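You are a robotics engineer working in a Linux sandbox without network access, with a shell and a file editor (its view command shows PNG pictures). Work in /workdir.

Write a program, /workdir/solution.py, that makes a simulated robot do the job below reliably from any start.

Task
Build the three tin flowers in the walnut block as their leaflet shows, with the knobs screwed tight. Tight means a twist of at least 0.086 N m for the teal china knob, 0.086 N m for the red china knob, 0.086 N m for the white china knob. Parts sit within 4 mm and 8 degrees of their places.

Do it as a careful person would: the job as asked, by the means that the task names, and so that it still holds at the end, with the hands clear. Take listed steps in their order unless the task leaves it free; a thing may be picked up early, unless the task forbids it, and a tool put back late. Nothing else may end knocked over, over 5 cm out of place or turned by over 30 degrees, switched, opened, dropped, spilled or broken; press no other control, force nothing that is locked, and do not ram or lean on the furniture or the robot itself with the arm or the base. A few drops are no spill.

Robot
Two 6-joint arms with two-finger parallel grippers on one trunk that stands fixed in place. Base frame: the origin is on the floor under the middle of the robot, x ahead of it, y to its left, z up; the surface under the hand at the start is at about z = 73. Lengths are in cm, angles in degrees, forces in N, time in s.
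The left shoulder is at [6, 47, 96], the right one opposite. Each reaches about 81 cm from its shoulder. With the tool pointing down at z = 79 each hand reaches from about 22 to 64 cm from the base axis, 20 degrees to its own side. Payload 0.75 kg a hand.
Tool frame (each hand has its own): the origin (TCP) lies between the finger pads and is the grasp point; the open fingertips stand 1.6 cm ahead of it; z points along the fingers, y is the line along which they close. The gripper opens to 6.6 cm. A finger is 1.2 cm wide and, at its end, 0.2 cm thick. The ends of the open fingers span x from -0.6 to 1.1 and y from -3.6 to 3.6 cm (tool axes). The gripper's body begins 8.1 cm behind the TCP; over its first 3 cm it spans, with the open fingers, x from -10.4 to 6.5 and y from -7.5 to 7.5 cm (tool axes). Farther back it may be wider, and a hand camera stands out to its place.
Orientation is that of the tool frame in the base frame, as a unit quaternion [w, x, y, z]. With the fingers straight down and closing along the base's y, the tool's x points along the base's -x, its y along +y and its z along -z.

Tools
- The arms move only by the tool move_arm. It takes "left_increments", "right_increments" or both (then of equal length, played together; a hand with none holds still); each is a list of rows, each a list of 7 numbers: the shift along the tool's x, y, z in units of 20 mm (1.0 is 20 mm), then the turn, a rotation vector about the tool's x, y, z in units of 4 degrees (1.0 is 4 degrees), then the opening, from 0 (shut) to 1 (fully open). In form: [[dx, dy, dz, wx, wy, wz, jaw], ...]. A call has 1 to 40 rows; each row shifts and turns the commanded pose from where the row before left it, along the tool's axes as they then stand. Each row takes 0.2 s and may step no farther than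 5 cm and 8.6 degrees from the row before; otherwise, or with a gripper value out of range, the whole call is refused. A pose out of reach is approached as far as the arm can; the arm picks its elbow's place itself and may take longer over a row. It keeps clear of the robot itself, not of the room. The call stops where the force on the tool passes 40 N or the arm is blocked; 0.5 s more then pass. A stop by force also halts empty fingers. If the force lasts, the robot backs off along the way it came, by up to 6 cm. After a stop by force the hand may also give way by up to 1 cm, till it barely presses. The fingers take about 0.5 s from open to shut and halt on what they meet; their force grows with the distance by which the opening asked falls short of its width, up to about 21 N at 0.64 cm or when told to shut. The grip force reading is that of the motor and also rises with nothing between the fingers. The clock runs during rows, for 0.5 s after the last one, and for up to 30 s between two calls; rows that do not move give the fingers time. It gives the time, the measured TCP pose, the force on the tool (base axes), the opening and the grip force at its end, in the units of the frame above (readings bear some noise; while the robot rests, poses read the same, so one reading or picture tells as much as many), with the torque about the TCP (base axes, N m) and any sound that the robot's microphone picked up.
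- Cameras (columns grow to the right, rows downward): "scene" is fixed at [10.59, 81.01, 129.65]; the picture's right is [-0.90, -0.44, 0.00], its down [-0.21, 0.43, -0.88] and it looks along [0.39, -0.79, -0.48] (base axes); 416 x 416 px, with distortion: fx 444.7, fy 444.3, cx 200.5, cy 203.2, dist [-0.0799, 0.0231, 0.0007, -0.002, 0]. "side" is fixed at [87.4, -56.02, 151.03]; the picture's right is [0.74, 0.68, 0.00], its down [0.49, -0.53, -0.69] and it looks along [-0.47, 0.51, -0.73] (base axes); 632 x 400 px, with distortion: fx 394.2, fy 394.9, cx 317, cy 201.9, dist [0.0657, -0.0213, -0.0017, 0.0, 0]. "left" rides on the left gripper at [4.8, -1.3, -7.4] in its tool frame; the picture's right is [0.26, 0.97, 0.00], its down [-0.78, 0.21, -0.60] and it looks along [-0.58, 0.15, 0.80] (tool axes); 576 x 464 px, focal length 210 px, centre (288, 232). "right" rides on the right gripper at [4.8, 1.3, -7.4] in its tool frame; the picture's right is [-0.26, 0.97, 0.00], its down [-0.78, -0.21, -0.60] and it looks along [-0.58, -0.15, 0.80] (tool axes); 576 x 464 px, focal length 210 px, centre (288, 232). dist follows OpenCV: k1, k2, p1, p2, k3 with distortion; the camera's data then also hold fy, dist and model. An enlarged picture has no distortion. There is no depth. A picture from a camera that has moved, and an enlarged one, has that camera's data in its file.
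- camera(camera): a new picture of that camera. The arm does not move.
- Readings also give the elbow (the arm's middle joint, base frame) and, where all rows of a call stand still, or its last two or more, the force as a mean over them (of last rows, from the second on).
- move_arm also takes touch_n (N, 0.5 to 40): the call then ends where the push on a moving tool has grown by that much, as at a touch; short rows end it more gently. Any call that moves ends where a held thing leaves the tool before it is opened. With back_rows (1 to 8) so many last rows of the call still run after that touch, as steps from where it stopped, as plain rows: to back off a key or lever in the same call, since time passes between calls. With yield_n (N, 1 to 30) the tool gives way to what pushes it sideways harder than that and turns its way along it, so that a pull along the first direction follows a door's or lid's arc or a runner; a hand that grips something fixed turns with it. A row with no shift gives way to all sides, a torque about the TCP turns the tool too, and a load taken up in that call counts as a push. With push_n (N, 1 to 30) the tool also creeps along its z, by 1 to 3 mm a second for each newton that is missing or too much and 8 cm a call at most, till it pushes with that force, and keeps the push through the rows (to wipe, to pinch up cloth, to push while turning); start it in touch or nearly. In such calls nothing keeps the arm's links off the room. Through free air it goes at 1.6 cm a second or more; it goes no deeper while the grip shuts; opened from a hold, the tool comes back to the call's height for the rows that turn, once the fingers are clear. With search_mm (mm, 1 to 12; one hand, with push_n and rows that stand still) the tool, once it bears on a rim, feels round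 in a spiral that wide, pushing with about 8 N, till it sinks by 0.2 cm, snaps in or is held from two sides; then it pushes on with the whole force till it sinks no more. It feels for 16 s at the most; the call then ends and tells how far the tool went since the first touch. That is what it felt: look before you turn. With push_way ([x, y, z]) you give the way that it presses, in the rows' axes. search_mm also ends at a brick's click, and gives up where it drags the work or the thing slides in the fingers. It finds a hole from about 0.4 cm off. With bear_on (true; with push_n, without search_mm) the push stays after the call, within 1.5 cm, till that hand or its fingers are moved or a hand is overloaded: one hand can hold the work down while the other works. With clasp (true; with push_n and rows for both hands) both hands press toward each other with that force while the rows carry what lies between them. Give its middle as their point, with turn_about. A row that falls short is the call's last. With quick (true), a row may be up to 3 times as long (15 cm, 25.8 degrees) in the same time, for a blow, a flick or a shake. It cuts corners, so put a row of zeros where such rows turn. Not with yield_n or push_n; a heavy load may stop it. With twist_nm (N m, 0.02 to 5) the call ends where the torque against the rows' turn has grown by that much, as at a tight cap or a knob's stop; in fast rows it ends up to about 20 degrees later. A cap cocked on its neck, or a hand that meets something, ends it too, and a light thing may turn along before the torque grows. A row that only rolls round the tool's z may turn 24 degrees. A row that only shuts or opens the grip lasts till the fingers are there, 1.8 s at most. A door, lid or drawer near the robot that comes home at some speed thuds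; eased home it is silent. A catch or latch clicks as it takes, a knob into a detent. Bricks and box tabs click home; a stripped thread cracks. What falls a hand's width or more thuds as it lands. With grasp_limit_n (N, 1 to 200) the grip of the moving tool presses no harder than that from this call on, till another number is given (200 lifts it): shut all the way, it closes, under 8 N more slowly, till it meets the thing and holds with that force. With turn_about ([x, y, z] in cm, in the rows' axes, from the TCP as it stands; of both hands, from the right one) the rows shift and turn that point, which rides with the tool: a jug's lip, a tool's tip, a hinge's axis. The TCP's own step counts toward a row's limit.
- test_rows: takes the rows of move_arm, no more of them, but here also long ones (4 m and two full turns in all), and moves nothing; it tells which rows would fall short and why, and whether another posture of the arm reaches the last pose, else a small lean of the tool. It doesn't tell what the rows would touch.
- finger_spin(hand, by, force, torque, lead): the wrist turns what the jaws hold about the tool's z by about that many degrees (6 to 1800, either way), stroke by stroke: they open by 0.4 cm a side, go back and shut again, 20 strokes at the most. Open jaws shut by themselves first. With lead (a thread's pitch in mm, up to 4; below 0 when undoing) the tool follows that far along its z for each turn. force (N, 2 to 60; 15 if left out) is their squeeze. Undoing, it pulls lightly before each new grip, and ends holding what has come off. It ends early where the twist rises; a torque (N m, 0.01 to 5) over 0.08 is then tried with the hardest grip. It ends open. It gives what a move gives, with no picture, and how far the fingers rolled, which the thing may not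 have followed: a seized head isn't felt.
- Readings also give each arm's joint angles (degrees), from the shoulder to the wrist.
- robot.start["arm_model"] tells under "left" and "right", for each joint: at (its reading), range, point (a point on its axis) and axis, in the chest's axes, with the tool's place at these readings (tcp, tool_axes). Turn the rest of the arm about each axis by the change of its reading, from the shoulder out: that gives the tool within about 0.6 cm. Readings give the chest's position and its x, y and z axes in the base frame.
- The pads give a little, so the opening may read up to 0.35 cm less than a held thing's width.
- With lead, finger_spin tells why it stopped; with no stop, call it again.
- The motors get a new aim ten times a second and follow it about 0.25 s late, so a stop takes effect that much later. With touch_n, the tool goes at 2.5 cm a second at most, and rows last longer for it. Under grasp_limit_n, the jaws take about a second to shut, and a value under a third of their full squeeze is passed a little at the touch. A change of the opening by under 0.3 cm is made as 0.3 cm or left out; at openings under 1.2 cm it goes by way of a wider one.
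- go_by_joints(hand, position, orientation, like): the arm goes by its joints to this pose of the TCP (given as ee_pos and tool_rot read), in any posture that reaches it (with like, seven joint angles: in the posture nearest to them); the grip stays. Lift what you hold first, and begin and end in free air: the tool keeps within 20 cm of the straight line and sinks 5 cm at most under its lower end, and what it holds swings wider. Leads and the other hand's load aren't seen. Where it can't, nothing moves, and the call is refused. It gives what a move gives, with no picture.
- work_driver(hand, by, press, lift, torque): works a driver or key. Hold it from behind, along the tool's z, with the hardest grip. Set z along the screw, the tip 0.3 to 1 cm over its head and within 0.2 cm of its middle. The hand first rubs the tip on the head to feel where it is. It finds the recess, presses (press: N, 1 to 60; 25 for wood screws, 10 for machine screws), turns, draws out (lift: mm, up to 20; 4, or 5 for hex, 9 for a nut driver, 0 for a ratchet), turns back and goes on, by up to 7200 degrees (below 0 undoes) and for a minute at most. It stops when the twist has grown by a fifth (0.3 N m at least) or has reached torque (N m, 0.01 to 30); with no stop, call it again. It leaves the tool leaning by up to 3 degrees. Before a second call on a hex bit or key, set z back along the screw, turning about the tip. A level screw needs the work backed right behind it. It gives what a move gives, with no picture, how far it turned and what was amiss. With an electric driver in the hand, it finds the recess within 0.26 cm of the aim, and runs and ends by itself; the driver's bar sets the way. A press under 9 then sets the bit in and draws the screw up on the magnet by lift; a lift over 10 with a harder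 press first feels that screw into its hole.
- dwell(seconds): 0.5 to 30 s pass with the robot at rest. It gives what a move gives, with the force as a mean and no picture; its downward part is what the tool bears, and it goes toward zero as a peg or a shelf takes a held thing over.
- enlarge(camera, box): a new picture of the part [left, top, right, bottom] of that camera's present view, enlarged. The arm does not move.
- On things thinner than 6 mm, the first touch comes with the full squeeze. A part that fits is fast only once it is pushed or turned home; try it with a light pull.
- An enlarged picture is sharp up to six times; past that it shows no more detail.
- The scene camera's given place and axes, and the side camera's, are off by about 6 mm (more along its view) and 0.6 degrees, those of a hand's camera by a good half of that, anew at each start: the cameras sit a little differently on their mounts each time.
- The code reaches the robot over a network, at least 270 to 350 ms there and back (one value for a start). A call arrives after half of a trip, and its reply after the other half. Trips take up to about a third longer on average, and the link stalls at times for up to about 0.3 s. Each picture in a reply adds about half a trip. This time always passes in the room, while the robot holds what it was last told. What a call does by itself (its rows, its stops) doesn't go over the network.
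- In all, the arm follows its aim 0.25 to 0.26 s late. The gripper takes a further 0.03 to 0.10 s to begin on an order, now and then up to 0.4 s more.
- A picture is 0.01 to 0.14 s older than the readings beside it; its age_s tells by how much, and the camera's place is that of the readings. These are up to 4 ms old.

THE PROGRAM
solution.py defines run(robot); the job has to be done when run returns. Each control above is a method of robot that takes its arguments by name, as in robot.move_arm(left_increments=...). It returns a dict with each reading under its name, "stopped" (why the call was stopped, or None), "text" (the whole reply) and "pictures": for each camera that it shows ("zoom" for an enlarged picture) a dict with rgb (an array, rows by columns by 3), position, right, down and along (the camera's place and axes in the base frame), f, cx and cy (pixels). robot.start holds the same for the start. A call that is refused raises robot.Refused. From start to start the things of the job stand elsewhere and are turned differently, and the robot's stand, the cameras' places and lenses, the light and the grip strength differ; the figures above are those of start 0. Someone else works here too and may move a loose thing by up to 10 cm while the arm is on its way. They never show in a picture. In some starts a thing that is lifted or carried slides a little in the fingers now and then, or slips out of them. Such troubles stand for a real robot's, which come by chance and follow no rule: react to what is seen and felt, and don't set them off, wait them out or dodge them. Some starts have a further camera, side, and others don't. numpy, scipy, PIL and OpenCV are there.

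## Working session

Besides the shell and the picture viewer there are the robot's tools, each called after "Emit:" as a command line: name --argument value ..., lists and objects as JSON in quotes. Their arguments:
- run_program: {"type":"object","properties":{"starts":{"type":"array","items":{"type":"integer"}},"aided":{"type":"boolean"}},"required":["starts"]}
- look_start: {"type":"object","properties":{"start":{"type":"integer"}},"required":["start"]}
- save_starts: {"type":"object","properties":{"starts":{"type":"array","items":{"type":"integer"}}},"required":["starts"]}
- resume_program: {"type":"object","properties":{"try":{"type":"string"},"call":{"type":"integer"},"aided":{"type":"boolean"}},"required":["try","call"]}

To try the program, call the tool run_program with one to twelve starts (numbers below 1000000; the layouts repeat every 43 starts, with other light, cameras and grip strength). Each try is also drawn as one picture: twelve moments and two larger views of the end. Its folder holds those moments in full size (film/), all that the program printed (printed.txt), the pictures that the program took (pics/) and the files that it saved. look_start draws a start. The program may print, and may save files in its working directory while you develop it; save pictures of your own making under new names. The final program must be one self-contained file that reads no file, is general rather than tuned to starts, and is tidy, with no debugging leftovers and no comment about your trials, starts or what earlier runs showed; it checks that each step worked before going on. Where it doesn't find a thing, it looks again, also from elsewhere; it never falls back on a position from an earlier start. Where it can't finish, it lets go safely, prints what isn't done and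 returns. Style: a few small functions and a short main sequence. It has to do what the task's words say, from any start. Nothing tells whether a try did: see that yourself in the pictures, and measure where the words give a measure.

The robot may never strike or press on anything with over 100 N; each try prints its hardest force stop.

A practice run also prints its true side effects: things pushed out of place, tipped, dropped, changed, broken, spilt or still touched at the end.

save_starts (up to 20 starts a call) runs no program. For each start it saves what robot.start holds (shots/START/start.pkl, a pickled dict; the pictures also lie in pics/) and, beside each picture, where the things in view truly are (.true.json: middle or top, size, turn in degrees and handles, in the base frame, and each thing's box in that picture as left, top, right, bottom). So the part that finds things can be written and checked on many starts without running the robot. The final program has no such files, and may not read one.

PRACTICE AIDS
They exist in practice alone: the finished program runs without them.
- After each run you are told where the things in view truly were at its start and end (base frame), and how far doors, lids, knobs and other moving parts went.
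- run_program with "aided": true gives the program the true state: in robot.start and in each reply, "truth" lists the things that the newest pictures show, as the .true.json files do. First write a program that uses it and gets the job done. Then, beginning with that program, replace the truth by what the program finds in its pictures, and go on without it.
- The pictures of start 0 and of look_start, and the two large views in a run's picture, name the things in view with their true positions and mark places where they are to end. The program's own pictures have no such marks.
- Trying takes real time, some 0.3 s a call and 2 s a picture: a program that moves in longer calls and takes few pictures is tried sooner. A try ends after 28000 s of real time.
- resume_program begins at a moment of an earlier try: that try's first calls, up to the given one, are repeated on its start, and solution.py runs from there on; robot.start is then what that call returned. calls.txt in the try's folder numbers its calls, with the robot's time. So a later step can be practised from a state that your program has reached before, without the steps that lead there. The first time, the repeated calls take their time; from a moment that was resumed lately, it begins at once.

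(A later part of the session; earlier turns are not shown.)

```bash
cd /workdir && cat src/i_survey.py src/b_arm.py
```

```text
# ---------------------------------------------------------------- the job

# From the leaflet: the hole along the block, the stem, the leaves' turn, the spindle, and the tin's and knob's paints.
FLOWERS = {"short": (7.2, SHORT_STEM, 30, None, "brass", "white"),
           "middle": (-7.2, MIDDLE_STEM, 25, SHORT_SPINDLE, "copper", "teal"),
           "tall": (0, TALL_STEM, -20, LONG_SPINDLE, "silver", "red")}
RACK_SLOTS = [frame([12, y, 0], yawed(-90)) for y in (18, 24.5, 31)]
THREAD = 0.6  # how far a knob goes down from where its thread catches
# A knob's many strokes drag the parts under it round a little, so they are set this far ahead of their places.
LEADS = {"short": 12, "middle": 5.5, "tall": 6}


class Part:
    """A thing of the job: where it is, and its seat in the frame of its base, the block or a stem."""

    def __init__(self, name, shape, paint, base=None, place=(0, 0, 0), yaw=0, lead=0):
        self.name, self.shape, self.paint, self.base = name, shape, paint, base
        self.place, self.yaw, self.lead = place, yaw, lead
        self.pose, self.mounted, self.done = None, False, False

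    @property
    def seat(self):
        return frame(self.place, yawed(self.yaw + self.lead))

    @property
    def goal(self):
        return self.base.pose @ self.seat

    @property
    def entry(self):
        """How high over its seat it first meets its base."""
        return self.base.shape.height - self.seat[2, 3]

    @property
    def solid(self):
        return self.shape, self.pose


def list_parts(block):
    """The parts in the leaflet's order: stems, sleeves, spindles, tins, pinions, knobs."""
    flowers = []
    for name, (hole, stem_shape, leaves, spindle, tin, knob) in FLOWERS.items():
        stem, lead = Part(f"{name} stem", stem_shape, "brass", block, (hole, 0, 1.6)), LEADS[name]
        bloom = 5.4 + (spindle.height if spindle else 0)
        flowers.append([stem, Part(f"{name} flower's leaf sleeve", SLEEVE, "green", stem, UP * 3.2, leaves, lead),
                        spindle and Part(f"{name} flower's spindle", spindle, "green", stem, UP * 5.4),
                        Part(f"{tin} tin", TIN, tin, stem, UP * bloom, 0, lead),
                        Part(f"{name} flower's pinion", PINION, "dark", stem, UP * (bloom + 0.2), 9, lead),
                        Part(f"{knob} knob", KNOB, knob, stem, UP * (bloom + 1.4 + THREAD))])
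    return [part for step in zip(*flowers) for part in step if part]


class Job:
    """The arms, and what is known of the things on the table."""

    def __init__(self, robot):
        self.robot, self.arms = robot, [Arm(robot, "left"), Arm(robot, "right")]
        self.troubles = Trouble, robot.Refused, ValueError  # the last: too little was seen to compute with
        self.block = Part("block", BLOCK, "walnut")
        self.parts, self.fixtures, self.reserved, self.surveys = list_parts(self.block), [], [], 0

    def solids(self, *but):
        """All things whose place is known, but for these and for what the hands hold."""
        left_out = [*but, *(arm.part for arm in self.arms)]
        return [part.solid for part in (self.block, *self.parts) if part.pose is not None and part not in left_out]

    def obstacles(self, *but):
        return cKDTree(skin_of(self.solids(*but) + self.fixtures + [(MAT_RIM, frame())]))

    def near(self, point, *but):
        """The things that may hide something at this point."""
        return [solid for solid in self.solids(*but) if room(point, [solid]) < 8]

    def update(self, base, pose):
        """Take note of a new pose of the block or a stem, and of all that is mounted on it."""
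        for part in self.parts:
            if part.base is base and part.mounted:
                self.update(part, pose @ inverse(base.pose) @ part.pose)
        base.pose = pose


# ---------------------------------------------------------------- moving about

# For the left arm, in the robot's frame: x, y, z, heading and lean.
LOOKOUTS = [(30, 15, 104, 0, 0), (44, 8, 98, -10, 20), (34, 16, 98, -50, -15), (42, 14, 101, -45, 8),
            (38, 26, 98, -90, 12), (40, 32, 103, -150, -5), (55, 39, 99, -126, 23), (57, 45, 103, -110, -2),
            (36, 46, 99, -56, 23), (30, 36, 98, -20, -5), (46, 24, 99, 10, 12), (55, 27, 99, 67, 3),
            (44, 36, 103, 60, -5)]
PARKED = 26, 42, 104, 0, 0


def joints_at(arm, x, y, z, heading, lean):
    return arm.backward(frame([x, arm.sign * y, z], pointing(arm.sign * heading, lean)))


def visit(arm, joints):
    """Go straight by the joints, high over everything."""
    arm.follow(arm.sweep(arm.joints, joints))


def park(job, arms):
    for arm in arms:
        if not arm.parked:
            arm.follow(route(arm, arm.tool(joints_at(arm, *PARKED)), arm.width, job.obstacles()))
            arm.parked = True


def travel(job, arm, goal, opening=None):
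    """Take a hand over everything to a pose, with the other arm out of the way."""
    park(job, [other for other in job.arms if other is not arm])
    arm.parked = False
    if opening:
        arm.jaw = min(opening / 6.6, 1)
    arm.follow(route(arm, goal, max(arm.width, arm.jaw * 6.6), job.obstacles()))


# ---------------------------------------------------------------- looking over the table

def look_around(job):
    """Pictures from all lookouts, which lie a little differently each time."""
    views, shift = [], np.array([-1.5, 2, 0, 9, 0]) * (0, 1, -0.6)[job.surveys % 3]
    job.surveys += 1
    for arm in job.arms:
        for lookout in LOOKOUTS:
            visit(arm, joints_at(arm, *(lookout + shift)))
            views.append(snap(arm))
        visit(arm, joints_at(arm, *PARKED))
        arm.parked = True
    return views


def look_closer(job, views, spots):
    """Enlarged pictures of these spots, each from the lookouts that showed it best."""
    choices, closer = [best_views(views, spot + AROUND) for spot in spots], []
    for arm in job.arms:
        for view in views:
            mine = [spot for spot, chosen in zip(spots, choices) if view in chosen and view.arm is arm]
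            if mine:
                visit(arm, view.joints)
                closer += [zoom(arm, spot + AROUND, 1.5) for spot in mine]
        visit(arm, joints_at(arm, *PARKED))
    return closer


def look_at(job, shape, pose, count):
    """Enlarged pictures of where a solid should be, from so many different sides."""
    aimed = frame(apply(pose, shape.middle), pointing(HEADINGS, np.array([[-10], [5], [20]])))
    tools, tree, views = aimed @ frame([[[[5.6, 0, -7]]], [[[8, 0, -10.5]]]]), job.obstacles(), []
    costs = {arm: effort(arm, [tools], 6.6, tree)[0] + np.reshape([0, 0.5], (2, 1, 1)) for arm in job.arms}
    for _ in range(count):
        arm, index = cheapest((arm, cost + arm.parked) for arm, cost in costs.items())
        travel(job, arm, tools[index], 6.6)
        views.append(zoom(arm, apply(pose, shape.corners), 2.5))
        for cost in costs.values():
            cost += 5 * np.clip(1 - np.abs(wrap(HEADINGS - HEADINGS[index[2]])) / 100, 0, 1)
    return views


def free_ground(job):
    """Mask of the ground that nothing known stands on."""
    return (room(GROUND, job.fixtures + job.solids()) > 0.7) & (GROUND[..., 0] < 30)


def find_block(job, views):
    found = locate(views, "walnut", [BLOCK], room(GROUND, job.fixtures) > 0.7, [])
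    if not found:
        raise Trouble("the block is not in sight")
    job.update(job.block, plate_in_front(views, found[0][1], job.block.pose))


def find_racked(views, stems):
    """Give each of these stems the pose in the rack, if any, at which the views show it."""
    heights = np.arange(3.5, 17, 0.25)
    for slot in RACK_SLOTS:
        rod = evidence(views, "brass", apply(slot, np.outer(heights, UP))) > 0
        for stem in stems:
            if np.mean(rod == (heights < stem.shape.height)) > 0.87:
                seen_in = best_views(views, apply(slot, stem.shape.corners))
                pose, share = fit(stem.shape, slot, seen_in, [0.1, 0.1, 0.02, 0.5, 0.5, 2], others=[(RACK, frame())])
                stem.pose = pose if share > 0.3 else stem.pose


def find_loose(job, views, parts):
    """Give each of these parts the pose, if any, at which the views show it lying about."""
    for paint in ("green", "copper", "brass", "silver", "red", "teal", "white", "dark"):
        wanted = [part for part in parts if part.paint == paint and part.pose is None]
        if wanted:
            for shape, pose in locate(views, paint, [part.shape for part in wanted], free_ground(job), job.solids()):
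                next(part for part in wanted if part.shape is shape and part.pose is None).pose = pose


def examine(job, part):
    """Look at a part that does not stand upright from all round, to tell just how it lies; False if it is not there."""
    views, supposed = look_at(job, *part.solid, 3), part.pose
    region = length((GROUND - apply(supposed, part.shape.middle))[..., :2]) < part.shape.radius + 3
    found = locate(views, part.paint, [part.shape], region, job.solids(part))
    if found:
        part.pose = found[0][1]
        if part.shape in (SHORT_SPINDLE, LONG_SPINDLE) and tilt_of(part.pose) > 45:
            part.pose = countersink_down(views, *part.solid)
    note("examine", part.name, bool(found), tilt_of(part.pose), off(supposed, part.pose), views=views, fits=[part.solid])
    return bool(found)


def survey(job):
    """Look over the whole table, and find the block and all that is not mounted yet."""
    if job.fixtures:
        park(job, job.arms)
    views, loose = look_around(job), [part for part in job.parts if not part.mounted]
    if not job.fixtures:
        for arm in job.arms:
            arm.cast = mat_colour([view.rgb for view in views if view.arm is arm])
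        calibrate(job.arms, views)
        job.fixtures = [(RACK, frame()), (LEAFLET, find_leaflet(views))]
    for part in loose:
        part.pose = None
    find_block(job, views)
    find_racked(views, [part for part in loose if part.base is job.block])
    views += look_closer(job, views, peaks(painted(views, "any", GROUND).clip(0) * free_ground(job)))
    find_loose(job, views, loose)
    note("surveyed", survey_views=views, job=job)
    for part in loose:
        if part.pose is not None and tilt_of(part.pose) > 5:
            examine(job, part)


# ---------------------------------------------------------------- arms

class Arm:
    """An arm's kinematics, the errors of its readings, and moves that allow for sag and friction."""

    FRICTION = np.array([0.14, 1.05, 0.42, 0.13, 0.17, 0.13])  # how far a joint trails its aim
    LIMITS = np.array([[-150, -95, 35, -120, 18, -168], [150, 67, 160, 120, 121, 168]])
    STRETCHED = 48  # under this elbow angle, the joints' friction alone can read as a force that stops the arm
    TOOL = turn([0, 90, 0])

    def __init__(self, robot, side):
        self.robot, self.side, self.sign = robot, side, 1 if side == "left" else -1
        model = robot.start["arm_model"][side]
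        points = np.array([model["point"][k] for k in (1, 3, 5)] + [model["tcp"]]) + robot.start["chest position"]
        links = np.diff(points, axis=0)
        self.shoulder, (self.upper, self.fore, self.hand) = points[0], length(links)
        self.crank = model["at"][3] - np.degrees(np.arccos(unit(links[0]) @ unit(links[1])))
        self.offsets, self.base, self.mount = np.zeros(6), np.eye(4), np.eye(4)  # found by calibration
        self.jaw, self.parked, self.mishaps = 1.0, False, []  # mishaps: tool poses at which a step went wrong
        self.part, self.load = None, None  # what it holds, and that part's pose in the tool frame
        self.opening = 6.6  # how far the jaws open to let go of that part
        self.cast, self.whole = None, None  # the mat's colour in its camera, and that camera's last whole picture
        self.read(robot.start)
        self.aim = self.joints + self.sag(self.joints)

    def elbow(self, joints):
        waist, upper = np.radians(joints[..., 0]), np.radians(joints[..., 1] + self.crank)
        way = np.stack([np.cos(waist) * np.sin(upper), np.sin(waist) * np.sin(upper), np.cos(upper)], -1)
        return self.shoulder + self.upper * way

    @staticmethod
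    def forearm(joints):
        return euler("ZY", joints[..., 0], joints[..., 1] + joints[..., 2] - 90)

    def forward(self, joints):
        forearm = self.forearm(joints)
        tool = forearm @ euler("XYX", *np.moveaxis(joints, -1, 0)[3:]) @ self.TOOL
        return frame(self.elbow(joints) + self.fore * forearm[..., 0] + self.hand * tool[..., 2], tool)

    def backward(self, pose):
        wrist = pose[..., :3, 3] - self.hand * pose[..., :3, 2] - self.shoulder
        cosine = (length(wrist) ** 2 - self.upper ** 2 - self.fore ** 2) / (2 * self.upper * self.fore)
        bend = np.arccos(np.clip(cosine, -1, 1))
        upper = (np.arctan2(length(wrist[..., :2]), wrist[..., 2])
                 - np.arctan2(self.fore * np.sin(bend), self.upper + self.fore * np.cos(bend)))
        joints = np.stack([heading_of(wrist), np.degrees(upper) - self.crank, np.degrees(bend) + self.crank], -1)
        hand = np.swapaxes(self.forearm(joints), -1, -2) @ pose[..., :3, :3] @ self.TOOL.T
        wrist = (np.arctan2(hand[..., 1, 0], -hand[..., 2, 0]), np.arccos(np.clip(hand[..., 0, 0], -1, 1)),
                 np.arctan2(hand[..., 0, 1], hand[..., 0, 2]))
        return np.concatenate([joints, np.degrees(np.stack(wrist, -1))], -1)

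    def tool(self, joints):
        """The tool's true pose at these joint readings."""
        return self.base @ self.forward(joints + self.offsets)

    def solve(self, pose):
        """The joint readings at which the tool truly has this pose."""
        return self.backward(inverse(self.base) @ pose) - self.offsets

    def slack(self, joints):
        """Degrees left to the nearest joint limit."""
        return np.minimum(joints - self.LIMITS[0], self.LIMITS[1] - joints).min(-1)

    def sag(self, joints):
        reach = length(self.forward(joints)[..., :2, 3] - self.shoulder[:2])
        return np.multiply.outer(reach - 5, [0, -0.035, 0, 0, 0, 0]) + [0, 0, -0.3, 0, 0, 0]

    def read(self, reply):
        self.reply = reply
        rotation = Rotation.from_quat(np.roll(reply[self.side + "_tool_rot"], -1)).as_matrix()
        self.joints = self.backward(frame(reply[self.side + "_ee_pos"], rotation))
        self.width = reply[self.side + "_grip_width"]

    @property
    def pose(self):
        return self.tool(self.joints)

    def sweep(self, start, end):
        """Joint readings evenly spaced after start, up to end."""
        poses = self.forward(np.linspace(start, end, 9))
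        turns = turn_of(np.swapaxes(poses[:-1, :3, :3], 1, 2) @ poses[1:, :3, :3])
        count = int(8 * max(length(np.diff(poses[:, :3, 3], axis=0)).max() / 3.5, length(turns).max() / 7)) + 1
        return np.linspace(start, end, count + 1)[1:]

    def send(self, aims, retries=4, **options):
        """Command these joint aims, as steps of the tool from the last aim."""
        rows, last = [], self.forward(self.aim)
        for target in self.forward(np.array(aims)):
            for pose in between(last, target, 4.9, 8.4):
                step, last = inverse(last) @ pose, pose
                rows.append([*step[:3, 3] / 2, *turn_of(step[:3, :3]) / 4, self.jaw])
        self.aim = np.array(aims[-1])
        for first in range(0, len(rows), 40):
            batch = np.array(rows[first:first + 40]).tolist()
            self.read(self.robot.move_arm(**{self.side + "_increments": batch}, **options))
            if self.reply["stopped"]:
                self.aim = self.joints + self.sag(self.joints)
                if "twist_nm" in options and "torque grew" in self.reply["stopped"]:
                    return
                if retries and self.joints[2] < self.STRETCHED and "force" in self.reply["stopped"]:
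                    return self.send(aims[length(aims - self.aim).argmin():], retries - 1, **options)
                raise Trouble(self.reply["stopped"])

    def follow(self, path, free=True):
        """Go through these joint readings, each joint aimed ahead by its friction. Free: it is to touch nothing."""
        way, last, aims = np.zeros(6), self.joints.copy(), []
        for joints, sag in zip(path, self.sag(path)):
            moving = np.abs(joints - last) > 0.05
            way[moving], last[moving] = np.sign(joints - last)[moving], joints[moving]
            aims.append(joints + sag + way * self.FRICTION)
        self.send(aims + [aims[-1]] * 2 + [aims[-1] - way * self.FRICTION])
        if free:
            miss = path[-1] - self.joints
            self.aim -= miss - np.clip(miss, -0.3, 0.3) * np.where(way, 0.6, 1)

    def line(self, pose, step=3.0, free=True):
        self.follow(self.solve(between(self.pose, pose, step)), free)

    def settle(self, pose, point=(0, 0, 0), within=0.06, tries=4):
        """Correct until a point that rides with the tool lies within so much of its place, sideways."""
        for _ in range(tries):
            miss = apply(self.pose, point) - apply(pose, point)
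            if length(miss[:2]) < within and abs(miss[2]) < 0.2:
                return
            self.line(pose)
        if length(apply(self.pose, point) - apply(pose, point)) > 0.8:
            raise Trouble("the hand does not get to its place")

    def grip(self, opening, *onward, **options):
        """Set the jaws to an opening, then go on to these joint aims, if any."""
        self.jaw = float(np.clip(opening / 6.6, 0, 1))
        self.send([self.aim, self.aim, *onward], **options)
```

```bash
cd /workdir && cat src/c_shapes.py | sed -n 1,177p; cat exp/dbg.py exp/a.py exp/q3.py exp/m1.py; cat tmp/dry4.py | head -80
```

```text
# ---------------------------------------------------------------- what the things look like

MAT_LEVEL = 74.2  # over the floor; once the arms are calibrated, all places count from the middle of the mat's top
TABLE_Z = -1.2
MAT_SIDES = np.array([16.45, 37.0, 16.45, 37.0])  # from the mat's middle: ahead, left, back, right
TABLE_SIDES = np.array([60.6, 49.4, 21.4, 69.5])
TABLE_HUE = np.array([-0.205, -0.04])  # hues are counted from the mat's

# Paints: the direction (degrees) and distance of their hue from the mat's, and their log brightness against it.
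PAINTS = dict(green=((188, 225), (0.31, 9), (-9, 9)), brass=((145, 172), (0.48, 9), (-9, 9)),
              copper=((112, 143), (0.58, 9), (-9, 9)), walnut=((108, 143), (0.25, 0.75), (-9, -0.3)),
              dark=((90, 178), (0.05, 0.35), (-9, -0.5)), silver=((112, 152), (0.1, 0.2), (-1, 9)),
              white=((112, 155), (0.1, 0.28), (-0.35, 9)), teal=((235, 275), (0.22, 9), (-9, 9)),
              red=((75, 112), (0.5, 9), (-9, 9)), any=((-1, 361), (-1, 9), (-9, 9)))
GLARE = -0.11, 0.11, 0.4

ANY_WAY = UPRIGHT, TIPPED, LYING, UPTURNED = (0, 0), (8, 55), (65, 115), (180, 180)  # ranges of tilt

# Sections of the gripper in the tool frame: z, then from and to in x and in y (a finger's from its opening).
FINGER = np.array([(-8.5, -2.1, 2.1, 0.9, 2.5), (-6.2, -2.7, 2.6, 0.9, 2.5), (-5.3, -2.95, 2.9, 0.85, 2.55),
                   (-3.7, -2.35, 1.85, 0.62, 2.4), (1.67, -0.27, 0.8, -0.03, 0.13)])


def lathe(profile, angles=np.arange(0, 360, 15), waves=0.0):
    """Rings of a turned piece. A profile row holds radius, height and how deep the waves cut in."""
    radius, height, depth = np.array([(*row, 0)[:3] for row in profile], float).T[:, :, None]
    radius, angles = np.maximum(radius - depth * waves, 1e-3), np.radians(angles)
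    return np.stack(np.broadcast_arrays(radius * np.cos(angles), radius * np.sin(angles), height), -1)


def slab(profile, middle=(0, 0, 0)):
    """Rings of a piece with square corners. A profile row holds half length, half width and height."""
    return np.array([[(x, y, z), (-x, y, z), (-x, -y, z), (x, -y, z)] for x, y, z in profile]) + middle


def box(x, y, bottom, top, middle=(0, 0, 0)):
    return slab([(1e-3, 1e-3, bottom), (x, y, bottom), (x, y, top), (1e-3, 1e-3, top)], middle)


def share_out(sizes, each):
    """One sample for so much of the summed sizes: the item that it falls in, and how far along that."""
    ends = np.cumsum(sizes)
    marks = np.arange(each / 2, sizes.sum(), each)
    items = np.searchsorted(ends, marks)
    return items, ((ends[items] - marks) / sizes[items])[:, None]


def spread_out(points, count, spacing=1.0):
    """So many of these points, each as far as can be from those before."""
    chosen, distances = [], np.full(len(points), np.inf)
    for _ in range(count):
        chosen.append(points[distances.argmax()])
        distances = np.minimum(distances, length(points - chosen[-1]) / spacing)
    return np.array(chosen)


class Shape:
    """A solid made of stacks of rings, with points along its edges and over its skin."""

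    def __init__(self, *pieces, spacing=0.07, grain=0.3, crease=0.85, rests=(UPRIGHT,), fold=12):
        self.rests, self.fold = rests, fold  # the tilts at which it lies still; its symmetry about z
        faces, normals, edges = [], [], []
        for rings in pieces:
            ahead = np.roll(rings, -1, 1)
            normal = unit(np.cross(ahead[1:] - rings[:-1], rings[1:] - ahead[:-1]))
            faces.append(np.stack([rings[:-1], ahead[:-1], ahead[1:], rings[1:]], 2).reshape(-1, 4, 3))
            normals.append(normal.reshape(-1, 3))
            edges += [np.stack(group, 2).reshape(-1, 4, 3) for group in (
                (rings[1:-1], ahead[1:-1], normal[:-1], normal[1:]),
                (rings[:-1], rings[1:], normal, np.roll(normal, 1, 1)))]
        self.faces, self.normals, edges = (np.concatenate(group) for group in (faces, normals, edges))
        items, shares = share_out(length(edges[:, 1] - edges[:, 0]), spacing)
        start, end, self.sides = edges[items, 0], edges[items, 1], edges[items, 2:]
        self.points, self.tangents = start + shares * (end - start), unit(end - start)
        self.sharp = np.sum(self.sides[:, 0] * self.sides[:, 1], 1) < crease
        a, b, c, d = np.swapaxes(self.faces, 0, 1)
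        items, u = share_out(length(np.cross(c - a, d - b)) / 2, grain ** 2)
        v = np.arange(len(u))[:, None] * 0.618 % 1
        self.skin = (a[items] * u + b[items] * (1 - u)) * v + (d[items] * u + c[items] * (1 - u)) * (1 - v)
        self.corners = spread_out(np.r_[self.faces[:, 0], self.skin], 130)
        self.height = self.faces[..., 2].max()
        self.middle = UP * self.height / 2
        self.radius = length(self.skin - self.middle).max()

    def hides(self, eye, points):
        """Which of these points the solid hides from an eye."""
        depths = np.sum((self.faces[:, 0] - eye) * self.normals, 1)
        corners, normals, rays = self.faces[depths < 0] - eye, self.normals[depths < 0], points - eye
        walls = np.cross(corners, np.roll(corners, -1, 1))
        hidden = (rays - 0.12 * unit(rays)) @ normals.T < depths[depths < 0]
        for wall in np.swapaxes(walls, 0, 1):
            hidden &= rays @ wall.T <= 0
        return hidden.any(1)

    def edges(self, eye):
        """Points on the outline and on the creases that an eye sees, and the directions of these lines."""
        facing = np.sum(self.sides * (eye - self.points)[:, None], 2) > 0
        seen = np.flatnonzero((facing[:, 0] != facing[:, 1]) | (facing[:, 0] & self.sharp))
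        seen = seen[~self.hides(eye, self.points[seen])]
        return self.points[seen], self.tangents[seen]


def make_finger(side):
    rings = np.array([[(x1, y1, z), (x0, y1, z), (x0, y0, z), (x1, y0, z)] for z, x0, x1, y0, y1 in FINGER])
    return Shape((rings * [1, side, 1])[:, ::side], grain=0.12)


def fingers_at(tool, width):
    return [(finger, tool @ frame([0, side * width / 2, 0])) for finger, side in zip(FINGERS, (1, -1))]


def tube(profile, **waves):
    """A turned piece with a bore for the stem."""
    top = profile[-1][1]
    return lathe([(0.335, 0.07), (0.41, 0), *profile, (0.335, top), (0.335, 0.07)], **waves)


def make_sleeve():
    outline = np.array([(0.72, -0.2), (1.5, -0.75), (2.28, -0.68), (3.13, 0), (2.28, 0.68), (1.5, 0.75), (0.72, 0.2)])
    rings = [np.c_[(outline - [2, 0]) * size + [2, 0], np.full(7, side)]
             for size, side in ((1e-3, -1), (1, -1), (1, 1), (1e-3, 1))]
    leaf = np.array(rings) @ [[1, 0, 0.52], [0, 1, 0], [-0.04, 0, 0.075]] + [0, 0, 0.06]
    return Shape(tube([(0.8, 0), (0.8, 2.13), (0.72, 2.2)]), leaf, leaf * [-1, -1, 1], rests=ANY_WAY, fold=2)


def make_spindle(height):
    levels = np.linspace(0.4, height - 0.4, round(height / 0.4) - 1)
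    beads = [(0.895 - 0.055 * np.cos(z * 2 * np.pi / 1.6), z) for z in levels]
    return Shape(tube([(0.7, 0), (0.82, 0.14), *beads, (0.82, height - 0.14), (0.7, height)]), rests=(UPRIGHT, LYING))


def make_tin():
    angles = np.arange(0, 360, 5)
    profile = [(1.65, 0), (2.88, 1.3, 0.29), (2.78, 1.33, 0.29), (1.6, 0.2)]
    petals = 1 - np.abs(np.cos(np.radians(angles * 6)))
    return Shape(tube(profile, angles=angles, waves=petals), rests=(UPRIGHT, TIPPED, UPTURNED))


def make_pinion():
    angles = np.add.outer(np.arange(0, 360, 30), [-9.6, -4, 4, 9.6]).ravel()
    profile = [(1.39, 0, 0.28), (1.39, 0.3, 0.28), (0.8, 0.3), (0.8, 1.12), (0.72, 1.2)]
    teeth = np.tile([1, 0, 0, 1], 12)
    return Shape(tube(profile, angles=angles, waves=teeth), rests=(UPRIGHT, TIPPED, (115, 150), UPTURNED))


def make_knob():
    angles = np.arange(0, 360, 9)
    profile = [(0, 1.2), (0.335, 1.2), (0.335, 0), (0.7, 0), (0.7, 0.38), (1.22, 0.72, 0.08), (1.31, 1.0, 0.09),
               (1.31, 1.68, 0.09), (1.05, 2.0, 0.05), (0.4, 2.18), (0, 2.2)]
    return Shape(lathe(profile, angles, np.sin(np.radians(angles * 5)) ** 2), crease=0.55, rests=ANY_WAY, fold=10)


def make_stem(height):
    return Shape(box(0.59, 0.59, 0, 3.2), lathe([(0.295, 3.2), (0.295, height - 0.1), (0.2, height), (0, height)]),
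                 rests=(UPRIGHT, LYING), fold=4)


def make_block():
    body = slab([(1e-3, 1e-3, 0), (11.2, 4.2, 0), (11.2, 4.2, 1.47), (10.8, 3.8, 1.58), (10.8, 3.8, 3.78),
                 (1e-3, 1e-3, 3.8)])
    holes = [slab([(0.72, 0.72, 3.8), (0.67, 0.67, 3.8), (0.63, 0.63, 3.6)], (x, 0, 0)) for x in (-7.2, 0, 7.2)]
    return Shape(body, *holes, grain=0.6, fold=2)


BLOCK = make_block()
FINGERS = make_finger(1), make_finger(-1)
SLEEVE, TIN, PINION, KNOB = make_sleeve(), make_tin(), make_pinion(), make_knob()
SHORT_SPINDLE, LONG_SPINDLE = make_spindle(3.2), make_spindle(6.4)
SHORT_STEM, MIDDLE_STEM, TALL_STEM = make_stem(7.8), make_stem(11.05), make_stem(14.3)
RACK = Shape(box(1.4, 8.5, 0, 1.6, (12, 24.5, 0)), *(box(1.6, 1.6, 0, 0.8, (3, y, 0)) for y in (20, 29)), grain=0.4)
LEAFLET = Shape(np.concatenate([slab([(1e-3, 1e-3, 0), (11, 21, 0)], (11, 0, 0)), slab([(0.2, 21, 26.5)], (15, 0, 0))]),
                grain=0.8)
MAT_RIM = Shape(slab([(*MAT_SIDES[:2], -0.6), (*MAT_SIDES[:2], 0)]))
GRIPPER = Shape(box(3.35, 7.6, -11, -8.1, (0.15, 0, 0)), box(3.75, 2.2, -14, -9.2, (-6.95, 0, 0)),
                box(1.5, 2.7, -9.5, -6.4, (5, 0, 0)), box(4, 4, -23, -11), grain=0.5)

import pickle,time,os
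np.set_printoptions(precision=2,suppress=True,linewidth=200,legacy='1.25')
DBG=dict(n=0,calls=0,job=None)
def off(a,b):
    D=inverse(a)@b;return f'd{b[:3,3]-a[:3,3]} r{turn_of(D[:3,:3]).round(1)}'
def fmt(x):
    if isinstance(x,(float,np.floating)): return f'{x:.2f}'
    if isinstance(x,(list,tuple)): return '('+' '.join(map(fmt,x))+')'
    return str(x)
def note(*a,views=(),fits=(),survey_views=None,job=None):
    if survey_views:
        Pk(open(f"job{DBG['calls']:04d}.pkl",'wb')).dump(job);pickle.dump([dumpv(v) for v in survey_views],open(f"survey{DBG['calls']:04d}.pkl",'wb'))
        a+=('block',job.block.pose[:3,3],heading_of(job.block.pose[:3,0]),'missing',[p.name for p in job.parts if p.pose is None],'tilted',[(p.name,round(float(tilt_of(p.pose)))) for p in job.parts if p.pose is not None and tilt_of(p.pose)>5])
    tag=''
    for v in views:
        im=np.clip(v.rgb*1.15,0,255).astype('u1')
        for shape,pose in fits:
            for x,y in v.project(apply(pose,shape.edges(apply(inverse(pose),v.pose[:3,3]))[0])):
                if abs(x)+abs(y)<9999: cv2.circle(im,(int(x*16),int(y*16)),14,(255,0,255),-1,cv2.LINE_AA,4)
        DBG['n']+=1;tag+=f" #{DBG['n']}";cv2.putText(im,f"{DBG['n']} "+' '.join(map(fmt,a[:3])).strip()[:40],(5,20),0,.6,(255,255,0),2);cv2.imwrite(f"v{DBG['n']:03d}.jpg",im[...,::-1])
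        pickle.dump(dict(v=dumpv(v),fits=[(NAMES[s],p) for s,p in fits if s in NAMES],pose=v.pose,tool=v.tool),open(f"v{DBG['n']:03d}.pkl",'wb'))
    print(f"[{DBG['calls']}]",*map(fmt,a),tag,file=open('log.txt','a'),flush=True)
NAMES={v:k for k,v in list(globals().items()) if isinstance(v,Shape)}
def dumpv(v): return dict({k:x for k,x in v.__dict__.items() if k in('joints','width','focal','centre','size','in_tool')},side=v.arm.side,png=cv2.imencode('.jpg',v.rgb,[1,97])[1])
FIXTURES=RACK
class Budget(Exception): pass
class Counting:
    def __init__(s,r): s.r=r;s.start=r.start;s.Refused=r.Refused
    def __getattr__(s,n):
        def f(**k):
            DBG['calls']+=1
            if DBG['calls']>DBG.get('budget',1e9): raise Budget()
            r=getattr(s.r,n)(**k);DBG['t']=r.get('t',DBG.get('t'))
            if 'truth' in r and r.get('pictures'): pickle.dump((DBG['calls'],r['truth']),open('truth.pkl','ab'))
            return r
        return f
class Pk(pickle.Pickler):
    def persistent_id(s,o):
        if isinstance(o,Shape): return NAMES.get(o)
        if isinstance(o,Counting): return 'robot'
        if isinstance(o,type) and o.__name__ in('Job','Part','Arm','View'): return o.__name__
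    def reducer_override(s,o):
        if isinstance(o,(Job,Part,Arm,View)):
            d={k:x for k,x in o.__dict__.items() if k not in('paints','reply','troubles')}
            if isinstance(o,View): d={k:x for k,x in d.items() if k not in('rgb','fingers')}
            return object.__new__,(type(o),),d
        return NotImplemented
def checkpoint(job,tag=''):
    Pk(open(f"job{DBG['calls']:04d}.pkl",'wb')).dump(job);note('== checkpoint',tag,f"cpu {time.process_time():.0f} t {DBG.get('t')}")
def restore(robot,run,call):
    class U(pickle.Unpickler):
        def persistent_load(s,n): return robot if n=='robot' else globals()[n]
    job=U(open(f'/workdir/runs/{run}/job{call:04d}.pkl','rb')).load();DBG['calls']=call
    if robot:
        for a in job.arms: a.read(robot.start)
    for a in job.arms: a.__dict__.setdefault('mishaps',[])
    job.robot=robot;job.troubles=(Trouble,robot.Refused,ValueError) if robot else (Trouble,)
    for p in job.parts:
        p.__dict__.setdefault('done',p.mounted)
        if 'seat' in p.__dict__: s=p.__dict__.pop('seat');p.place=s[:3,3];p.yaw=heading_of(s[:3,0])-p.lead
    return job
RUN,CALL,BUDGET,COUNT='046_start308',433,700,3
def run(robot):
    robot=Counting(robot);job=restore(robot,RUN,CALL);DBG['budget']=CALL+BUDGET
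    try:
        for part in [p for p in job.parts if not p.mounted][:COUNT]:
            s=next(p for p in job.parts if p.base is part.base and p.shape is SLEEVE)
            s.lead-=26;set_right(job,s);s.lead+=26
            mount(job,fetch(job,part));note('--- now the remedy')
            persist(job,build,part)
    except (Trouble,Budget) as t: print('ended',t)
    DBG['budget']=1e9;withdraw(job)
def run(robot):
    robot=Counting(robot);job=restore(robot,RUN,CALL);DBG['budget']=CALL+BUDGET
    try:
        for part in [p for p in job.parts if not p.mounted][:COUNT]: persist(job,build,part)
    except (Trouble,Budget) as t: print('ended',t)
    DBG['budget']=1e9;withdraw(job)
_run,_persist=run,persist
STOP=None
def persist(job,step,*a):
    _persist(job,step,*a);name=a[0].name if a else step.__name__.split('_')[-1];checkpoint(job,name)
    if name==STOP: raise Trouble('test ends')
def run(robot):
    DBG['budget']=1700
    try: _run(Counting(robot))
    except Budget: print('out of budget')
import sys
args=sys.argv[1:];sys.argv=sys.argv[:1]
exec(open('dry.py').read())
LOG=[]
def quiet(*a,**k):
    if a[0]=='drag': LOG.append(f'{a[1][0]}{a[2]+1}/{a[3]}@{20+10*a[4][2]}')
    if a[0]=='set down': LOG.append('mv')
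G['note']=quiet
def ph(a,t): a.line(t);a.width=5.9;return 1
G['pinch_holes']=ph;G['travel']=lambda j,a,g,o=None:setattr(a,'joints',a.solve(g))
for st in args:
  base=mkjob(st);n=0;odd=[]
  for seed in range(60):
    job=base;rng=np.random.default_rng(seed+100*int(st));LOG.clear()
    for a in job.arms:a.mishaps=[]
    while 1:
        r,a=10*rng.random()**.3,rng.random()*6.28
        P=frame([3.5+r*np.cos(a),r*np.sin(a),0],yawed(rng.uniform(0,360)));c=apply(P,BLOCK.skin)
        if room(c,job.fixtures).min()>.5 and abs(c[:,0]).max()<20: break
    for p in job.parts[3:]: p.pose=None
    job.block.pose=P
    try: bring_block(job);r='ok'
    except Trouble as e: r=f'TROUBLE {e} at {job.block.pose[:2,3]} {heading_of(job.block.pose[:3,0]):.0f} way {getattr(in_the_way(job,working_place(job)),"name",None)}'
    if r!='ok' or len(LOG)>2: print(st,seed,(inverse(job.arms[0].base)@P)[:2,3],f'{heading_of(P[:3,0]):.0f}',*LOG,r,flush=True)
    odd+=[l for l in LOG if l[-2:] in('20','50')]
  print(st,'odd leans',odd)
```

```bash
cd /workdir && cat src/l_screw.py; cat tmp/dry.py | head -120; ls runs/046_start308 | head -30; cat tmp/ed.py
```

```text
# ---------------------------------------------------------------- screwing a knob tight

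KNOB_GRIP, KNOB_OPENING = 2.2, 3.4  # the TCP's height over a knob that has just caught its thread; the open jaws' width
TWIST = 0.15  # N m beyond the wrist's own friction, well over the 0.086 that count as tight
ROLL = np.eye(6)[5]  # of the joints, the one that rolls the tool


def choose_stroke(job, knob):
    """The arm and the tool pose over a knob from which the wrist can roll far, and by what angle."""
    tools, rolls = frame(apply(knob.goal, UP * KNOB_GRIP), pointing(HEADINGS)), np.arange(0, 151, 7.5)[:, None]
    way, tree, options = [shifted(tools, UP * 4), *tools @ frame(rotation=yawed(rolls))], job.obstacles(knob), []
    for arm in job.arms:
        costs = effort(arm, way, KNOB_OPENING, tree)[1:] + 150 / (rolls + 1e-3)
        options.append((arm, np.where(arm.solve(tools)[:, 5] + rolls < arm.LIMITS[1, 5] - 5, costs, np.inf)))
    arm, (roll, heading) = cheapest(options)
    note("stroke", knob.name, arm.side, HEADINGS[heading], rolls[roll], [costs.min() for _, costs in options])
    return arm, tools[heading], rolls[roll, 0]


def straddle(job, arm, knob, tool):
    """Look just where a knob is, and lower the open jaws around it; gives the tool pose so corrected."""
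    travel(job, arm, shifted(tool, UP * 4), KNOB_OPENING)
    check_seat(job, arm, knob)
    tool = shifted(tool, (knob.pose - knob.goal)[:3, 3] * [1, 1, 0])
    travel(job, arm, shifted(tool, UP * 4), KNOB_OPENING)
    arm.line(shifted(tool, UP))
    arm.line(tool, 1)
    arm.settle(tool)
    return tool


def screw(job, knob):
    """Turn a knob stroke by stroke, till two strokes running are stopped by its twist."""
    arm, tool, stroke = choose_stroke(job, knob)
    tool, stops = straddle(job, arm, knob, tool), 0
    for _ in range(int(3000 / stroke)):
        start = arm.aim.copy()
        arm.grip(0, start + ROLL * stroke, twist_nm=TWIST)
        stops = stops + 1 if arm.reply["stopped"] else 0
        note("   turn", _, stops, arm.joints[5] - start[5], arm.reply[arm.side + "_torque"][2], arm.width, arm.pose[:3, 3] - tool[:3, 3])
        if stops == 2 or arm.width < 2:
            break
        arm.grip(KNOB_OPENING, start)
        arm.settle(tool, within=0.13)
    let_go(arm, KNOB_OPENING)
    check_seat(job, arm, knob)
    if stops < 2 or misfit(knob)[0] > 0.3 - THREAD:
        raise Trouble(f"the {knob.name} is not screwed down")


def nudge(job, knob, parts):
    """Turn a tight flower by its knob, within the play of its stem, so that these parts come nearer their seats."""
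    arm, tool, stroke = choose_stroke(job, knob)
    roll = np.clip(0.6 * sum(misfit(part)[1] for part in parts), -9, 9)
    straddle(job, arm, knob, tool @ frame(rotation=yawed(stroke / 2)))
    arm.grip(0)
    arm.send(arm.aim + np.linspace(0, ROLL * roll, 10), twist_nm=TWIST / 2)
    note("   squared", roll, arm.reply["stopped"])
    let_go(arm, KNOB_OPENING)


def reset(job, knob, parts):
    """Ease a knob off, turn these parts under it right, and screw it tight again."""
    arm, tool, stroke = choose_stroke(job, knob)
    tool = straddle(job, arm, knob, tool @ frame(rotation=yawed(stroke)))
    for _ in range(int(100 / stroke) + 1):
        start = arm.aim.copy()
        arm.grip(0, start - ROLL * min(stroke, 100))
        arm.grip(KNOB_OPENING, start)
        arm.settle(tool, within=0.13)
    let_go(arm, KNOB_OPENING)
    for part in parts:
        if turned_by(job, [part]) > 4:
            set_right(job, part)
    screw(job, knob)


def square_up(job, knob):
    """See to it that the leaves and the tin under a tight knob are turned as the leaflet has them."""
    parts = [part for part in job.parts if part.base is knob.base and part.shape in (SLEEVE, TIN)]
    for part in parts:
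        part.lead = 0
    angle = turned_by(job, parts)
    for remedy, limit in (nudge, 4), (reset, 6.5), (nudge, 5.5), (nudge, 7), (reset, 7), (nudge, 7), (nudge, 7):
        if angle > limit:
            remedy(job, knob, parts)
            angle = turned_by(job, parts)
    if angle > 8:
        print(f"Not done: the parts under the {knob.name} are turned too far")
import os
from dat import *
import off
G=off.__dict__
exec(open('/workdir/exp/dbg.py').read().replace("def off(","def off_("),G);G['off']=lambda a,b:''
def mkjob(st):
    f=f'/workdir/tmp/cache/job{st}.pkl'
    arms,W,C,D,T=data(f'022_start{st}')
    job=Job.__new__(Job);job.arms=arms;job.block=Part('block',BLOCK,'walnut');job.parts,job.fixtures,job.reserved,job.surveys=list_parts(job.block),[],[],1
    for a in arms: a.parked=True;a.mishaps=[];a.part=a.load=None;a.joints=joints_at(a,*PARKED);a.reply={a.side+'_force':0}
    if os.path.exists(f): LF,ps=pickle.load(open(f,'rb'))
    else:
        LF=find_leaflet(W);job.fixtures=[(RACK,frame()),(LEAFLET,LF)];find_block(job,W);find_racked(W,job.parts[:3]);find_loose(job,W+C,job.parts)
        ps=[p.pose for p in(job.block,*job.parts)];pickle.dump((LF,ps),open(f,'wb'))
    job.fixtures=[(RACK,frame()),(LEAFLET,LF)]
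    for p,P in zip((job.block,*job.parts),ps): p.pose=P
    return job
def follow(self,path,free=True):
    global worst
    s=self.slack(np.array(path)).min()
    if s<-5: print('      !slack',s)
    self.joints=np.array(path[-1])
def grip(self,o,*a,**k):
    self.jaw=o/6.6;self.width=o if o else WIDTH[0]
WIDTH=[5.9]
Arm.follow=follow;Arm.grip=grip
_close=close_on
def close(arm,tool,t): WIDTH[0]=t-.1;_close(arm,tool,t);WIDTH[0]=5.9
_route=route
def route2(arm,goal,opening,tree):
    p=_route(arm,goal,opening,tree);g=clearance(arm,p,opening,tree)
    if g.min()<min(g[0],g[-1],.8)-.3: print('      !route gap',g.min(),g[0],g[-1])
    return p
def quiet(*a,**k):
    if a[0]=='stroke': COST.append(f'{a[2][0]}{a[4][0]:.0f}')
    if a[0] in('fetch','pick','drag','set down','   seat') and (V or a[0] in('drag','set down')): print(' ',*map(G['fmt'],a))
    if a[0]=='   seat': COST.append(f'{a[1]:.1f}'+(f'^{a[3]:.1f}' if a[3] else ''))
V=os.environ.get('V');COST=[]
G.update(close_on=close,route=route2,zoom=lambda *a:None,snap=lambda a:None,measure_load=lambda *a:0,measure_base=lambda *a:0,pinch_holes=lambda a,t:(a.line(t),setattr(a,'width',5.9),1),lifts_flower=lambda *a:1,fit_lying=lambda s,p,*a:(p,1),inspect=lambda *a:1,examine=lambda *a:1,survey=lambda j:0,note=quiet)
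for st in sys.argv[1:]:
    job=mkjob(st);t=time.process_time();COST.clear();print('==',st,[p.name for p in job.parts if p.pose is None],[(p.name,round(tilt_of(p.pose))) for p in job.parts if p.pose is not None and tilt_of(p.pose)>5])
    try:
        bring_block(job)
        for p in job.parts: add_part(job,p)
        for p in job.parts[-3:]: choose_stroke(job,p)
    except Trouble as e: print('TROUBLE',e)
    print(*COST,f'{time.process_time()-t:.0f}s',flush=True)
calls.txt
film
film.png
job0136.pkl
job0142.pkl
job0256.pkl
job0297.pkl
job0321.pkl
job0352.pkl
job0374.pkl
job0409.pkl
job0433.pkl
job0456.pkl
job0484.pkl
job0513.pkl
job0545.pkl
job0566.pkl
job0590.pkl
job0612.pkl
job0631.pkl
job0933.pkl
job1000.pkl
job1108.pkl
log.txt
pics
printed.txt
solution.py
survey0136.pkl
truth.pkl
v001.jpg
def sub(f,*pairs):
    f='/workdir/'+f;s=open(f).read()
    for a,b in zip(pairs[::2],pairs[1::2]):
        assert s.count(a)==1,(f,a,s.count(a))
        s=s.replace(a,b)
    open(f,'w').write(s)
def cut(f,a,b,new):
    f='/workdir/'+f;s=open(f).read();i=s.index(a);j=s.index(b,i+1) if b else len(s)
    open(f,'w').write(s[:i]+new+s[j:])
```

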